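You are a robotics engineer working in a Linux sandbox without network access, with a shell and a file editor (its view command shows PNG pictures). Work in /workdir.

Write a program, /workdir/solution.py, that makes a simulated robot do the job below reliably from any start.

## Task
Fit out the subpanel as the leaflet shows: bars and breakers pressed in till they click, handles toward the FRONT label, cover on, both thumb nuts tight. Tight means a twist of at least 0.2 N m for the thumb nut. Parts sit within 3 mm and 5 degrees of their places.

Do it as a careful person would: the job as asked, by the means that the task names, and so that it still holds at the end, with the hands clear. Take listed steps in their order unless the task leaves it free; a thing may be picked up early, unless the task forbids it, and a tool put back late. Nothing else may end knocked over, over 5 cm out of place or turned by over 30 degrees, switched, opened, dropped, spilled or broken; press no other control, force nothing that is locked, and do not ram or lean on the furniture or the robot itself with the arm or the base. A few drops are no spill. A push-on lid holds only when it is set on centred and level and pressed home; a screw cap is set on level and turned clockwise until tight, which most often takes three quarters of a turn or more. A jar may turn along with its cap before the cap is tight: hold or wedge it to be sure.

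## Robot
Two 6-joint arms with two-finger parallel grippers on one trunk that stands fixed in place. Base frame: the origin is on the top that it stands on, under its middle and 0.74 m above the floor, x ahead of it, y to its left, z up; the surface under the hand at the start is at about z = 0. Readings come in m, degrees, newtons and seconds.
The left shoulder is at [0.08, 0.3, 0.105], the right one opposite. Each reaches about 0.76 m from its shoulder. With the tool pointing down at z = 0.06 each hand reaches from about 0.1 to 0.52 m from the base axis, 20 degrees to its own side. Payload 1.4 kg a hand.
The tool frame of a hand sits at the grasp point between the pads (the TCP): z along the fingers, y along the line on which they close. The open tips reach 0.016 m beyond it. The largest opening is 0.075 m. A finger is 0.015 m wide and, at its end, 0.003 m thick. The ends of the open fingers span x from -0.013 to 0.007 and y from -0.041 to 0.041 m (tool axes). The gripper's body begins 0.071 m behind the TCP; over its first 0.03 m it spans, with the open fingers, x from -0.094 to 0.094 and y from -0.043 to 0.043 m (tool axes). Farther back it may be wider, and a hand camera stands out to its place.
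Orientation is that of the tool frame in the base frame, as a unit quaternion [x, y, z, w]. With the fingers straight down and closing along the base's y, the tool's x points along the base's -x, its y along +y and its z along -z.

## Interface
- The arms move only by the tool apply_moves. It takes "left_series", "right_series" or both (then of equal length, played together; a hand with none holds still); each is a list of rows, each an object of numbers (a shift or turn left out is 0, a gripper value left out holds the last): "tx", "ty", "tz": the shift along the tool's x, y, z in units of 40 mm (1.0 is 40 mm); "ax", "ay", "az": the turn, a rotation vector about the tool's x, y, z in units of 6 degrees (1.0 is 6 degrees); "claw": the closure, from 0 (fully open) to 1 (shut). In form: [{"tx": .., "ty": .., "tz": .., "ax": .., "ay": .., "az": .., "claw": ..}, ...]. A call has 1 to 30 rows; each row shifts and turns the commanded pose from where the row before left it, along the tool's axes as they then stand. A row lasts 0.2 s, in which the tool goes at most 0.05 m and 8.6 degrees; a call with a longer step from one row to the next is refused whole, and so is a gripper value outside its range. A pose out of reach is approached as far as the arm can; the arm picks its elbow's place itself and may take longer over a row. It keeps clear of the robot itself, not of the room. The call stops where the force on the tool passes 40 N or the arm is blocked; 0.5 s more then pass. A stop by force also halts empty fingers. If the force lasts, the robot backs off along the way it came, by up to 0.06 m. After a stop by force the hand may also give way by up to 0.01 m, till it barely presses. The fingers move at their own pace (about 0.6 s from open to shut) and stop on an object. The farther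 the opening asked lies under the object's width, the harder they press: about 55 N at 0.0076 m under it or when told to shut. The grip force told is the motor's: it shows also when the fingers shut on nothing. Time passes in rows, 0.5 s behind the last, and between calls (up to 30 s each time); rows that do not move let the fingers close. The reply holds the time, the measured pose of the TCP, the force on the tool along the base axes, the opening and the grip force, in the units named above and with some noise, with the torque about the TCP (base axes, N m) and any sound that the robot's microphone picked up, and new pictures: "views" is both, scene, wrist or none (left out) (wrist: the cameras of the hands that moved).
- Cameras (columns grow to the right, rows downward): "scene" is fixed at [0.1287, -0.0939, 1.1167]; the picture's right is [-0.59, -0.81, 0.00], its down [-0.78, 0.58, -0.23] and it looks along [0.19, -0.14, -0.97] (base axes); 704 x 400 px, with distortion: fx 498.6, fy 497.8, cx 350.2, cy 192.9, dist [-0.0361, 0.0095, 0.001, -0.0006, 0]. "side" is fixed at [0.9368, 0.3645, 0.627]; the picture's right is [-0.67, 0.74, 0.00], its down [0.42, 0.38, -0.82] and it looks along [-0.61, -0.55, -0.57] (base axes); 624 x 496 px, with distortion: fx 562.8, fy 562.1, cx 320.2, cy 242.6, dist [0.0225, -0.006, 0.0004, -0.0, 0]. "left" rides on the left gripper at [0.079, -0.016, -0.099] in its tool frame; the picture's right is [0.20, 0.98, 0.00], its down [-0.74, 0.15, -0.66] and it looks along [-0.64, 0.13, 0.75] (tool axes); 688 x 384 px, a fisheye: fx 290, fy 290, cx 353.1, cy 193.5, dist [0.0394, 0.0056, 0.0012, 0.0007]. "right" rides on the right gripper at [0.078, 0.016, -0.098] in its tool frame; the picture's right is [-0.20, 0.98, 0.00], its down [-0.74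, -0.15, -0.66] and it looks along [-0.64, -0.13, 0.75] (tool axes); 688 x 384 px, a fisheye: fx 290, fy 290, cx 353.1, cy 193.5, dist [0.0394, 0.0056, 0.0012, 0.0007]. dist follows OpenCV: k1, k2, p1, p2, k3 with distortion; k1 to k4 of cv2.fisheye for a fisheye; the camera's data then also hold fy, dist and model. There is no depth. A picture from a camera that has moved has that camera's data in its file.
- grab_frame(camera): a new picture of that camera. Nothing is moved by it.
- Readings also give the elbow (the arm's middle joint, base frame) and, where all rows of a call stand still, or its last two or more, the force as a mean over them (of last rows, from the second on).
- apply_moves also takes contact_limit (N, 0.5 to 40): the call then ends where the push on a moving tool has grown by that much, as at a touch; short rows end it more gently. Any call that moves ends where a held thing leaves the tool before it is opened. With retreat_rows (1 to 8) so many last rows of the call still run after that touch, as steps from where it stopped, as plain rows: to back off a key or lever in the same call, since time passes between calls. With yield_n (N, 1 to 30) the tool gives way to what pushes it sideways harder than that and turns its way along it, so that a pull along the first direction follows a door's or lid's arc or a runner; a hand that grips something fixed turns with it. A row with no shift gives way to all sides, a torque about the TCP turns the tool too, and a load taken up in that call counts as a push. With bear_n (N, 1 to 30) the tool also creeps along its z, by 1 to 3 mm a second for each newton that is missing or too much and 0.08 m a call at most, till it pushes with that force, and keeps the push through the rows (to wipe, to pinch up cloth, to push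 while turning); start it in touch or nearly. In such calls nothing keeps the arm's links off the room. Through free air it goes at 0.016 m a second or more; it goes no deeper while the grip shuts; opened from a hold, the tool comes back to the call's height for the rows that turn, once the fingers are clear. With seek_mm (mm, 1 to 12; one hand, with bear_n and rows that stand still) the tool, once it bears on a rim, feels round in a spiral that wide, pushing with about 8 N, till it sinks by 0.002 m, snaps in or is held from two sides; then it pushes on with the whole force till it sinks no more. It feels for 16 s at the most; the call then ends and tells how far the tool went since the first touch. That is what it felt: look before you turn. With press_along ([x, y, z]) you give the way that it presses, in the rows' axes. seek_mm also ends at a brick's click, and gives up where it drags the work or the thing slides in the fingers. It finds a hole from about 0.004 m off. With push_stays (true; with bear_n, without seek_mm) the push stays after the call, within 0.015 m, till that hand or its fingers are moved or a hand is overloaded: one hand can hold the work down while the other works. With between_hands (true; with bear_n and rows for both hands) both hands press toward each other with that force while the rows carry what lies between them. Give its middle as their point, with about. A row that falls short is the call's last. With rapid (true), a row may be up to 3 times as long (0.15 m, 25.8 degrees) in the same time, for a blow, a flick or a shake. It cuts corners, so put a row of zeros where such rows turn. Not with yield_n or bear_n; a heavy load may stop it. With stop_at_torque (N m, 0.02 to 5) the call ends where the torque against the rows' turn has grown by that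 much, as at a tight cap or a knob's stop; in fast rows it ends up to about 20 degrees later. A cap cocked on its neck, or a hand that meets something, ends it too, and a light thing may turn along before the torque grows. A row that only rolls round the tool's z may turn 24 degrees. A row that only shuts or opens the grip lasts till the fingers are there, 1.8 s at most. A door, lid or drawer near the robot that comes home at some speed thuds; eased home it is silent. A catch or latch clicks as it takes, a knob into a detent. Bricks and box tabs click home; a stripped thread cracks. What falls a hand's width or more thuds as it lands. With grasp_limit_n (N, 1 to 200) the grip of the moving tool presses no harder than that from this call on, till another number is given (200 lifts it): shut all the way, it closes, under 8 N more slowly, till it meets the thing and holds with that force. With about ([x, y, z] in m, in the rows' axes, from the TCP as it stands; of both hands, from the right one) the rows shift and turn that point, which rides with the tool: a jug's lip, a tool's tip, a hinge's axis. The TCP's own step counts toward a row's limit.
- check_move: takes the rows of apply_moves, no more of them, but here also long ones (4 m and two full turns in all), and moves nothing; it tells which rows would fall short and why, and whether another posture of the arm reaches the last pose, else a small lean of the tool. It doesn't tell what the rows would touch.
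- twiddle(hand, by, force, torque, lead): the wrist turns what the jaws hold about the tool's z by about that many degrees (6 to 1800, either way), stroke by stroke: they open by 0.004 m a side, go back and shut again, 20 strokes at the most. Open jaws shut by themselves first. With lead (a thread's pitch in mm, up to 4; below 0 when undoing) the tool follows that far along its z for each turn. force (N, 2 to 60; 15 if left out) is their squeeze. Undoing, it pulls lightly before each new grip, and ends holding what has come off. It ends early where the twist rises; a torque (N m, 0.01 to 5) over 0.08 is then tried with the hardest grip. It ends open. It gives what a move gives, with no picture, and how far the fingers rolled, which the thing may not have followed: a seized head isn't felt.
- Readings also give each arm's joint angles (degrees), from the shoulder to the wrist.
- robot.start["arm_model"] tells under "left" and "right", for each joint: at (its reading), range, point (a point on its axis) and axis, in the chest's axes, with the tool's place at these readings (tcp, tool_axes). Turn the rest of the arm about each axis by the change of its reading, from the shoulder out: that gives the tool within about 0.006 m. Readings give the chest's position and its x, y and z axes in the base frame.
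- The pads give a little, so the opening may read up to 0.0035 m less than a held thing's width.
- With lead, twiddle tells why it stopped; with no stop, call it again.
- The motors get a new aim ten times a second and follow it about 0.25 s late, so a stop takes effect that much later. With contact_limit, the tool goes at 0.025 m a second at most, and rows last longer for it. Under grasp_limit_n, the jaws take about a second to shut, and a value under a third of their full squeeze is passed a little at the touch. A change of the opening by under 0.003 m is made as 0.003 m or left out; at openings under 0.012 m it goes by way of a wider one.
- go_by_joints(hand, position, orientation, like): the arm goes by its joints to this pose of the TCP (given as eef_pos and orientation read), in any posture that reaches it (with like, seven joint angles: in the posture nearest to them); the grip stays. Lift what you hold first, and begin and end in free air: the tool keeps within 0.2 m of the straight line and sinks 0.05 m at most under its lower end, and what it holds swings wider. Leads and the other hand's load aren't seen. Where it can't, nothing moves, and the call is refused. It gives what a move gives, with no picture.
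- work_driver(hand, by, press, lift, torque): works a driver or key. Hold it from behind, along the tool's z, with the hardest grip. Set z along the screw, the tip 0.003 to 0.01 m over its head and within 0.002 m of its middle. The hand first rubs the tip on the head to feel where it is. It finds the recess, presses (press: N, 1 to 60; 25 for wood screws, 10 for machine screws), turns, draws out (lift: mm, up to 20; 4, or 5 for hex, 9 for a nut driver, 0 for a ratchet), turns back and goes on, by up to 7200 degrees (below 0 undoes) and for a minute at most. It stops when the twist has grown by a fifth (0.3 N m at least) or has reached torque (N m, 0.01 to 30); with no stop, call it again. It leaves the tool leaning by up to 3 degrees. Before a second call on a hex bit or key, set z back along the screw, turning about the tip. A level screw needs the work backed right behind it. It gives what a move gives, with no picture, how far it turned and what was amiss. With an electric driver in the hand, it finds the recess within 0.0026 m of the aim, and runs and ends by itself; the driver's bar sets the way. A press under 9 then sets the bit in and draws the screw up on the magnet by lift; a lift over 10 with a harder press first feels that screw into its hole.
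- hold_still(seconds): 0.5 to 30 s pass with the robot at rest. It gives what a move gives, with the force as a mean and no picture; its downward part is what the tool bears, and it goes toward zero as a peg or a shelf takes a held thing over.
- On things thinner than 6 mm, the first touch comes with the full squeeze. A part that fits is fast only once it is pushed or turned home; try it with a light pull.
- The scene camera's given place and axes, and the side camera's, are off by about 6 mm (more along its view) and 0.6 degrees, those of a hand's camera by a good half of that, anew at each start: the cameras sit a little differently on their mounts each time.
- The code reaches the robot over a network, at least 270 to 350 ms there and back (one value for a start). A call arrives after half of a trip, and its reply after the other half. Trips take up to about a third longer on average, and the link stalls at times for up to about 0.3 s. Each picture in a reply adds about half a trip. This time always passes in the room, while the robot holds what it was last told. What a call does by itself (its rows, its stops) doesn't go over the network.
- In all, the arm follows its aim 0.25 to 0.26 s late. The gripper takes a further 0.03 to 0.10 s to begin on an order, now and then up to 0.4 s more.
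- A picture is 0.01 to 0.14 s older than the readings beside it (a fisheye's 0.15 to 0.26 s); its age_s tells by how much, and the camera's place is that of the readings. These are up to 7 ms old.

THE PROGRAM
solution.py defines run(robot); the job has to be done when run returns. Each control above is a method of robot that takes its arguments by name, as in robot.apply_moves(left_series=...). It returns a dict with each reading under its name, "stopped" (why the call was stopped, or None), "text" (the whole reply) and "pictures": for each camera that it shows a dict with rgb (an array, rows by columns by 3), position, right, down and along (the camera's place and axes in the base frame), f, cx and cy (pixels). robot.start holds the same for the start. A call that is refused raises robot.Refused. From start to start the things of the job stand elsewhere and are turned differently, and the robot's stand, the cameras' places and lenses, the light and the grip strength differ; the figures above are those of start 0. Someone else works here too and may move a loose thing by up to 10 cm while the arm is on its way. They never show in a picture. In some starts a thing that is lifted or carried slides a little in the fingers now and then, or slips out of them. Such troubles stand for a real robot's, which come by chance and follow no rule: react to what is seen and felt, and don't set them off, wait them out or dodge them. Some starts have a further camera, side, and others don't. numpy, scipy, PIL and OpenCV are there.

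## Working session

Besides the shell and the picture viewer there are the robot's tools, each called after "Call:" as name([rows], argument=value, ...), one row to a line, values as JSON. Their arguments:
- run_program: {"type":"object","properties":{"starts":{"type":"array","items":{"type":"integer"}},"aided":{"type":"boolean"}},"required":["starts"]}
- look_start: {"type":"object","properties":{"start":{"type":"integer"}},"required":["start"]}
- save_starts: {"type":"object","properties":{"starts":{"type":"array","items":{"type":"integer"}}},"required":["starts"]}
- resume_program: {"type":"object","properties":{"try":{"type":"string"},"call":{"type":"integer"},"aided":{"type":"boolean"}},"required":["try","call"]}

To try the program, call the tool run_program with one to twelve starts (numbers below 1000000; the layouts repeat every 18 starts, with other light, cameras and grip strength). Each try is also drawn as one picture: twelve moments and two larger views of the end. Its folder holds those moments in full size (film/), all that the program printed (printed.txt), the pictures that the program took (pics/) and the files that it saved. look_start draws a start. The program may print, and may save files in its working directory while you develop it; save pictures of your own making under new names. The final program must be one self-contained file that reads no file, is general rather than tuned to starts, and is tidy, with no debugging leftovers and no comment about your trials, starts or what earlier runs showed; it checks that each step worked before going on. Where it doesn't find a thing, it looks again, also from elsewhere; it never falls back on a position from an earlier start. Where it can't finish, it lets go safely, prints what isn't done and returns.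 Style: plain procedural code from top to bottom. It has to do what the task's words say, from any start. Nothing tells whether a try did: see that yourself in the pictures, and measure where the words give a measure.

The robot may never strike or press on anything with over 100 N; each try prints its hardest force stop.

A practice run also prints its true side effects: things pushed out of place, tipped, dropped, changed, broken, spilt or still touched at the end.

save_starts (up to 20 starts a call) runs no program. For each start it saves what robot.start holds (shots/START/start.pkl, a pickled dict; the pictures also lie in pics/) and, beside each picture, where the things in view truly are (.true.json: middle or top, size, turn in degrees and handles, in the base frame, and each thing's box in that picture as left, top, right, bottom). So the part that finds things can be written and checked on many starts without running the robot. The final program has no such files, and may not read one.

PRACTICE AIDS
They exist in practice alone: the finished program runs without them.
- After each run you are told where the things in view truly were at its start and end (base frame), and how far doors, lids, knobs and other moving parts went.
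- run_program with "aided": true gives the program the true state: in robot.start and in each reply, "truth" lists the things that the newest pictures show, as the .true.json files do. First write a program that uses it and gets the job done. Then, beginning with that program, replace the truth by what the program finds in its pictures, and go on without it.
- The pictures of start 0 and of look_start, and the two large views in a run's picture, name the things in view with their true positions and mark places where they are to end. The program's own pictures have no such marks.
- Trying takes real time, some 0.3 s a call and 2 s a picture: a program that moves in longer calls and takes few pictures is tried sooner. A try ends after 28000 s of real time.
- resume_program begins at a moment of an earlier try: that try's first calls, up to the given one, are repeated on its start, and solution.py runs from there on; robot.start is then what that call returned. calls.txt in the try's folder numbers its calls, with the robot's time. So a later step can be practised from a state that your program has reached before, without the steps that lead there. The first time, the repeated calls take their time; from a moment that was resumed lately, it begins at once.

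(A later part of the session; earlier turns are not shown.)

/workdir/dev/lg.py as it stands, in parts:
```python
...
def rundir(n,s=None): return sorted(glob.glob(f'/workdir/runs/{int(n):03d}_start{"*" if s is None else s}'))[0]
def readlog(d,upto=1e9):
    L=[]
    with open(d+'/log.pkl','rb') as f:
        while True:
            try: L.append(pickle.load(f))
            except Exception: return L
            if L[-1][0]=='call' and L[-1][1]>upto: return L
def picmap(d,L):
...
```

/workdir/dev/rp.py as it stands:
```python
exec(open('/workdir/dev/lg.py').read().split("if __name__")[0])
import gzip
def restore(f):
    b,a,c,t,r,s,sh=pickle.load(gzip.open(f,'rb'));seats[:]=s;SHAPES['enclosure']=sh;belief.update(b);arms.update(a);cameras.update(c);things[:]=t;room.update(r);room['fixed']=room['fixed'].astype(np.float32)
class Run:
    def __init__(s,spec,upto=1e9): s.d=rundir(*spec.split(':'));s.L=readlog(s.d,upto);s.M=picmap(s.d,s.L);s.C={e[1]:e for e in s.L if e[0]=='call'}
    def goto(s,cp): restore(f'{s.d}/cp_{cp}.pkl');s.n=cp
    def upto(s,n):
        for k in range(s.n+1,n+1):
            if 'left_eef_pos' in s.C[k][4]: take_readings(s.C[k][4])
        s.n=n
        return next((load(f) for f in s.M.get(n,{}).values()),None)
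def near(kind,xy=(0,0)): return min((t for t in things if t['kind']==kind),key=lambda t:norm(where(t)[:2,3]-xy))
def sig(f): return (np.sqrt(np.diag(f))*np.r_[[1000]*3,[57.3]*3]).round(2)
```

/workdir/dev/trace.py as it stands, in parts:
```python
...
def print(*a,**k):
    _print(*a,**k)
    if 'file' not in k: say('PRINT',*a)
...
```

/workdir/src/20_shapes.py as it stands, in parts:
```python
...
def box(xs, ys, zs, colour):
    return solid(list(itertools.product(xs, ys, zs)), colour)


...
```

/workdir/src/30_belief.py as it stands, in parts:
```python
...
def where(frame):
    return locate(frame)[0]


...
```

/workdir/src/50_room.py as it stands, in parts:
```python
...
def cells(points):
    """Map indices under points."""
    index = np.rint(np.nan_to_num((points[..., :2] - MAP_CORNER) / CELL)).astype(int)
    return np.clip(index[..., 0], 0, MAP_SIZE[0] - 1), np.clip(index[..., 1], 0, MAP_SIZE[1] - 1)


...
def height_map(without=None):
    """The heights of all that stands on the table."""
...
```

View /workdir/runs/022_start0/film.png

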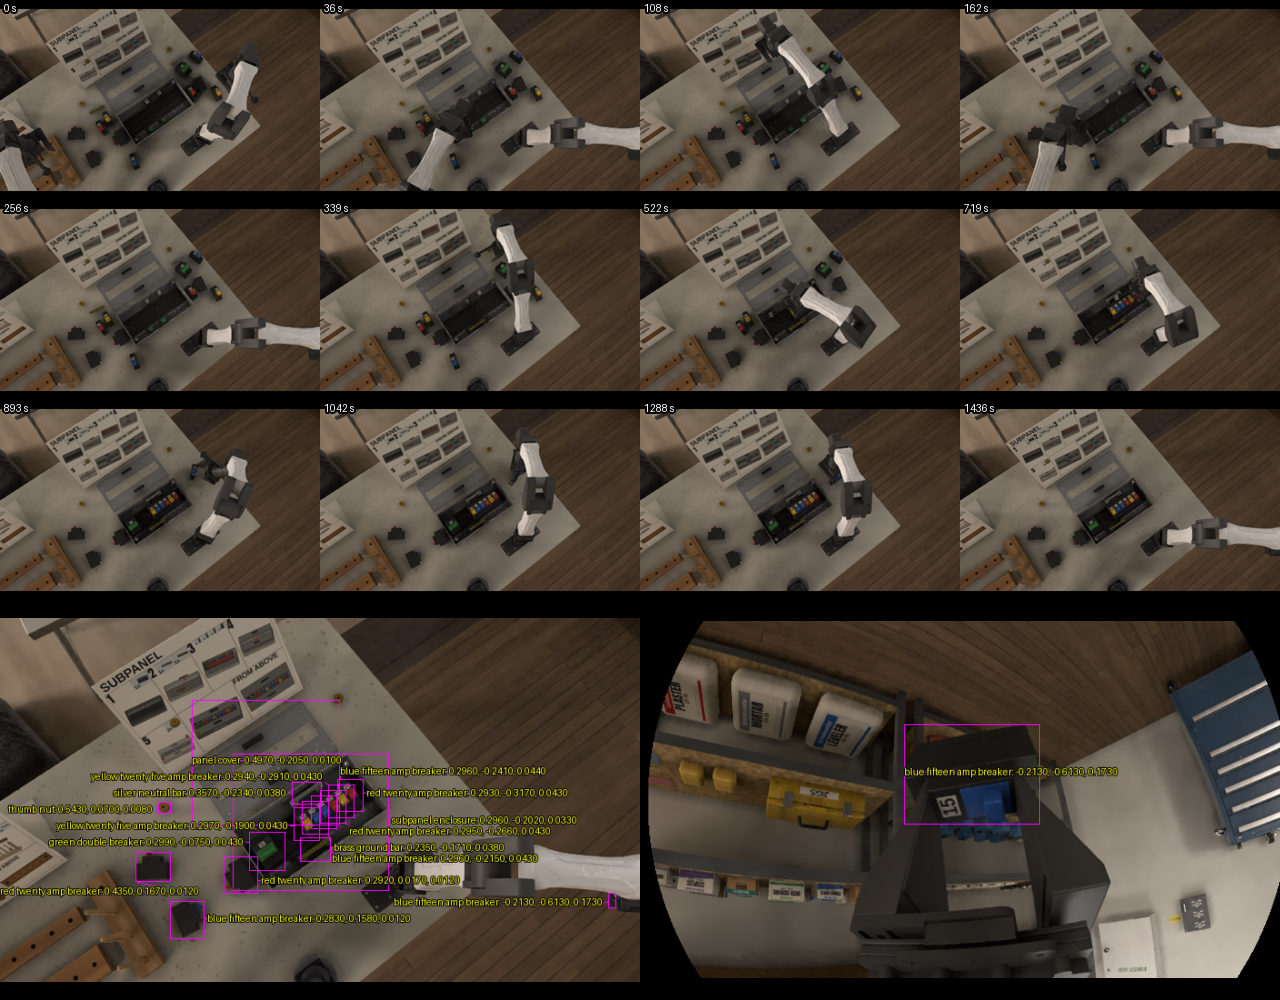

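```bash
cd /workdir; grep -v found runs/022_start15/trace.txt | cut -c1-150 | tail -n +2 | grep -v "  bear" | head -70; python dev/lg.py 22:0 33,326,343,365 22:0 324,212 "on='blu',z=2.2,r=75,cols=3"
```

```text
[54] surveyed, missing [] real 242
[54] == silver st0 [ 393 -550] right g0/0 cost 0.5 real 242 cpu 69 t 236
[56]   look sil 0.00/0.7/289 BAD
[57]   look sil 0.00/0.0/362 BAD
[57] LOST silver [ 393. -550.    0.]
[57] PRINT Setback: the silver part is not seen where it should be
[57] == free hands
[59] == survey ['silver']
[103] surveyed, missing [] real 506
[103] == brass st0 [367 -59] left g21/6 cost 2.3 real 507 cpu 174 t 456
[106]   look bra 0.74/1.5/491
[108]   look bra 0.75/1.8/475
[109]   down [-1.6, -0.4, -0.4, 5.8, 0.2, 0.4]
[110]   width 0.0093
[112]   look bra 0.52/1.5/357
[112]  goal 0 in hand [2.0, 0.2, -1.3, 0.4, 0.3, 0.2]
[114]   look bra 0.62/2.9/388 enc 0.66/1.9/2368
[116]   look bra 0.58/1.3/393 enc 0.60/1.8/2466
[116]   off [-1.6, -1.4, -0.9, -0.0, 0.2, 0.0]
[119]   look bra 0.61/1.5/374 enc 0.60/1.4/2385
[119]   off [-3.5, -0.6, -5.6, -0.1, 1.0, 0.2]
[122]   look bra 0.54/0.9/388 enc 0.56/2.0/2465
[122]   off [-1.7, -0.3, -7.1, 0.0, 0.7, -0.1]
[124]   look bra 0.59/1.0/385 enc 0.54/1.0/2529
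[124]   off [0.1, 0.5, 1.7, 0.3, 0.2, -0.0]
[130]   >> heard: snap
[135]   look bra 0.79/1.2/546 enc 0.66/1.3/2656
[135]   off [0.9, 0.2, -0.1, 0.5, -0.1, 0.3]
[138] PRINT Not done: silver, green, red, red, blue, yellow, blue, blue, red, yellow, red, blue, cover, nut, nut
[138] END real 609 cpu 178 t 549
```

View /workdir/v/m1.png

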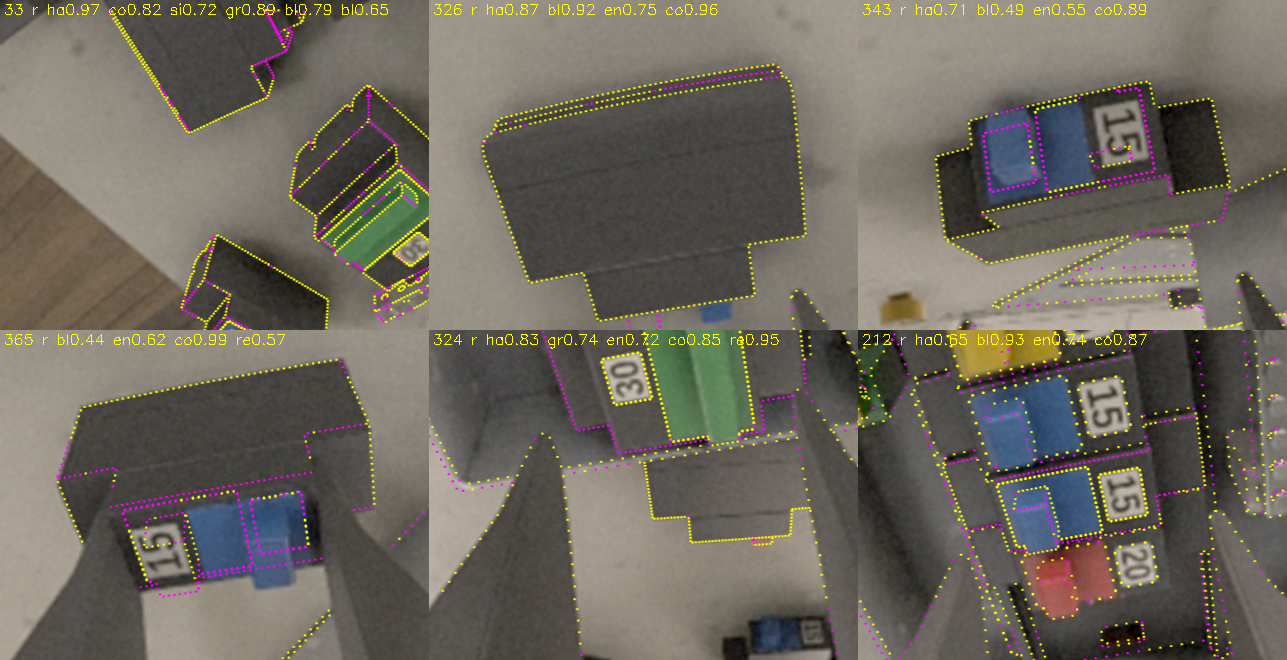

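```bash
cd /workdir; grep found runs/022_start15/trace.txt | tail -4; cat > exp/d1.py <<'EOF'
exec(open('/workdir/dev/rp.py').read())
def showmap(out='v/m1.png',box=(0,-0.8,0.7,0.4)):
    H=height_map();i0,j0=cells(np.array(box[:2]));i1,j1=cells(np.array(box[2:]))
    im=cv2.applyColorMap((np.clip(H[i0:i1,j0:j1]/0.16,0,1)**.6*255).astype(np.uint8),cv2.COLORMAP_TURBO)[::-1,::-1]
    cv2.imwrite(out,cv2.resize(im,None,fx=1.6,fy=1.6,interpolation=cv2.INTER_NEAREST))
if __name__=='__main__' and sys.argv[0].endswith('d1.py'):
    a=sys.argv[1].split(':');restore(f'{rundir(*a)}/cp_{sys.argv[2]}.pkl');showmap()
    for t in things: print(t['kind'],(where(t)[:3,3]*1000).round(),where(t)[2,:3].round(1),'lost' if t['lost'] else '',end='; ')
EOF
python exp/d1.py 22:15 138
```

```text
[32] found blue 0 [153 -20] su 0.77 sc 0.61
[32] found red 2 [142 -83] su 0.68 sc 0.70
[52] found yellow 3 [ 251 -437] su 0.89 sc 0.32
[101] found silver 2 [ 562 -346] su 0.76 sc 0.71
enclosure [ 205. -305.    0.] [0. 0. 1.] ; cover [ 394. -295.    0.] [-0. -0.  1.] ; nut [ 457. -500.   -0.] [-0.  0.  1.] ; green [ 296. -542.   -0.] [-0.  0.  1.] ; silver [ 562. -346.   17.] [ 0. -0. -1.] ; red [266. -18.  -0.] [0. 0. 1.] ; yellow [243. -79.   0.] [-0.  0.  1.] ; red [339.  39.  -0.] [0. 0. 1.] ; nut [445. -18.  -0.] [0. 0. 1.] ; red [ 173. -517.    0.] [-0.  0.  1.] ; blue [ 194. -565.   -0.] [-0.  0.  1.] ; blue [ 230. -641.   12.] [ 1.  0. -0.] ; blue [139.  75.   0.] [ 0. -0.  1.] ; blue [154. -19.   0.] [ 0. -0.  1.] ; red [142. -49.  12.] [ 1. -0. -0.] ; yellow [ 250. -470.   37.] [ 0.  1. -0.] ; 
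```

View /workdir/v/m1.png

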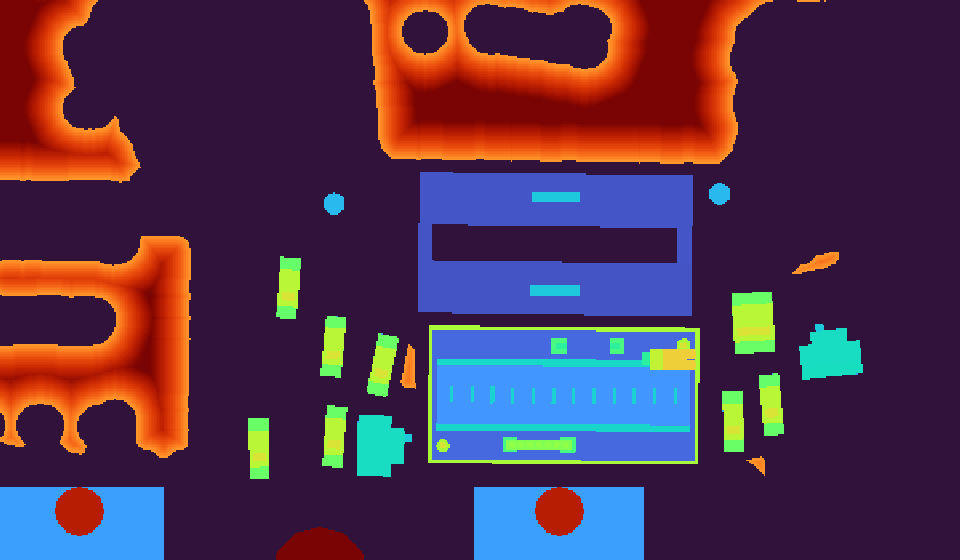

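```bash
cd /workdir; python - <<'EOF'
exec(open('/workdir/dev/lg.py').read().split("if __name__")[0])
d=rundir(22,15);L=readlog(d);M=picmap(d,L)
print([(c,list(m)) [0] if 'scene' not in m else f'S{c}' for c,m in M.items() if m and c<104])
C={e[1]:e for e in L if e[0]=='call'}
print([(c,list(m)[0][0],np.round(np.array(C[c][4][list(m)[0]+'_eef_pos'][:2])*100).astype(int).tolist()) for c,m in M.items() if m and 0<c<104 and 'scene' not in m])
EOF
python dev/lg.py 22:15 52,60,101,62 "z=0.95,cols=2"
```

```text
['S0', 'S3', 6, 8, 10, 14, 16, 18, 20, 22, 24, 26, 28, 30, 32, 34, 36, 38, 42, 44, 'S47', 50, 52, 'S54', 56, 57, 'S61', 63, 65, 67, 69, 71, 73, 75, 77, 79, 81, 83, 85, 'S87', 89, 91, 93, 95, 97, 99, 101, 'S103']
[(6, 'l', [20, -16]), (8, 'l', [19, -21]), (10, 'l', [19, -15]), (14, 'r', [21, -41]), (16, 'r', [21, -35]), (18, 'r', [20, -42]), (20, 'r', [41, -49]), (22, 'r', [46, -35]), (24, 'r', [45, -42]), (26, 'r', [24, -10]), (28, 'r', [36, -9]), (30, 'r', [16, -54]), (32, 'r', [10, -11]), (34, 'r', [25, -52]), (36, 'r', [15, -12]), (38, 'r', [25, -61]), (42, 'l', [29, 3]), (44, 'l', [12, 4]), (50, 'r', [22, -11]), (52, 'r', [16, -48]), (56, 'r', [39, -55]), (57, 'r', [39, -55]), (63, 'r', [45, -42]), (65, 'r', [44, -33]), (67, 'r', [44, -22]), (69, 'r', [10, -52]), (71, 'r', [45, -15]), (73, 'r', [47, -28]), (75, 'r', [49, -45]), (77, 'r', [18, -67]), (79, 'r', [50, -26]), (81, 'r', [32, -65]), (83, 'r', [47, -39]), (85, 'r', [8, -67]), (89, 'r', [10, -53]), (91, 'r', [45, -41]), (93, 'r', [46, -33]), (95, 'r', [45, -22]), (97, 'r', [46, -14]), (99, 'r', [51, -45]), (101, 'r', [49, -30])]
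```

View /workdir/v/m1.png

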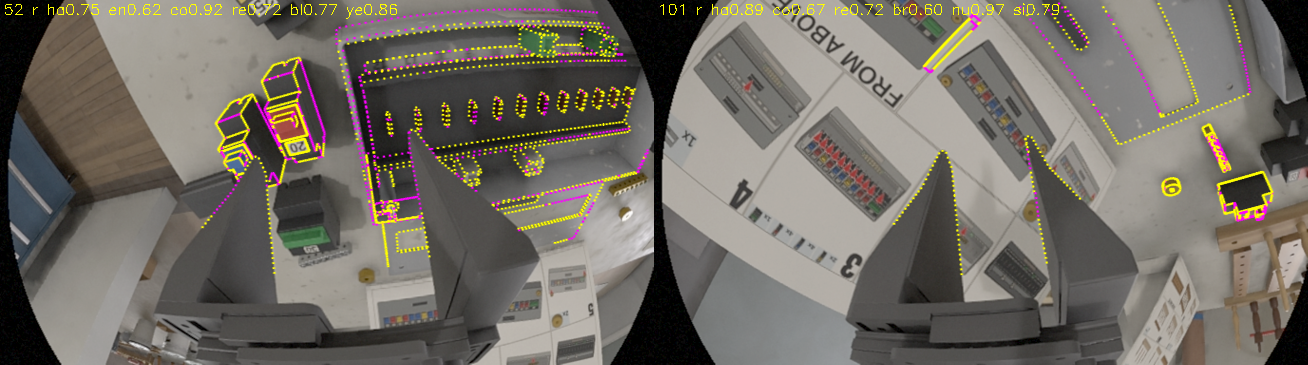

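```bash
cd /workdir; python dev/lg.py 22:15 56,81,61,69 "z=0.95,cols=2"
```

```text
(no output)
```

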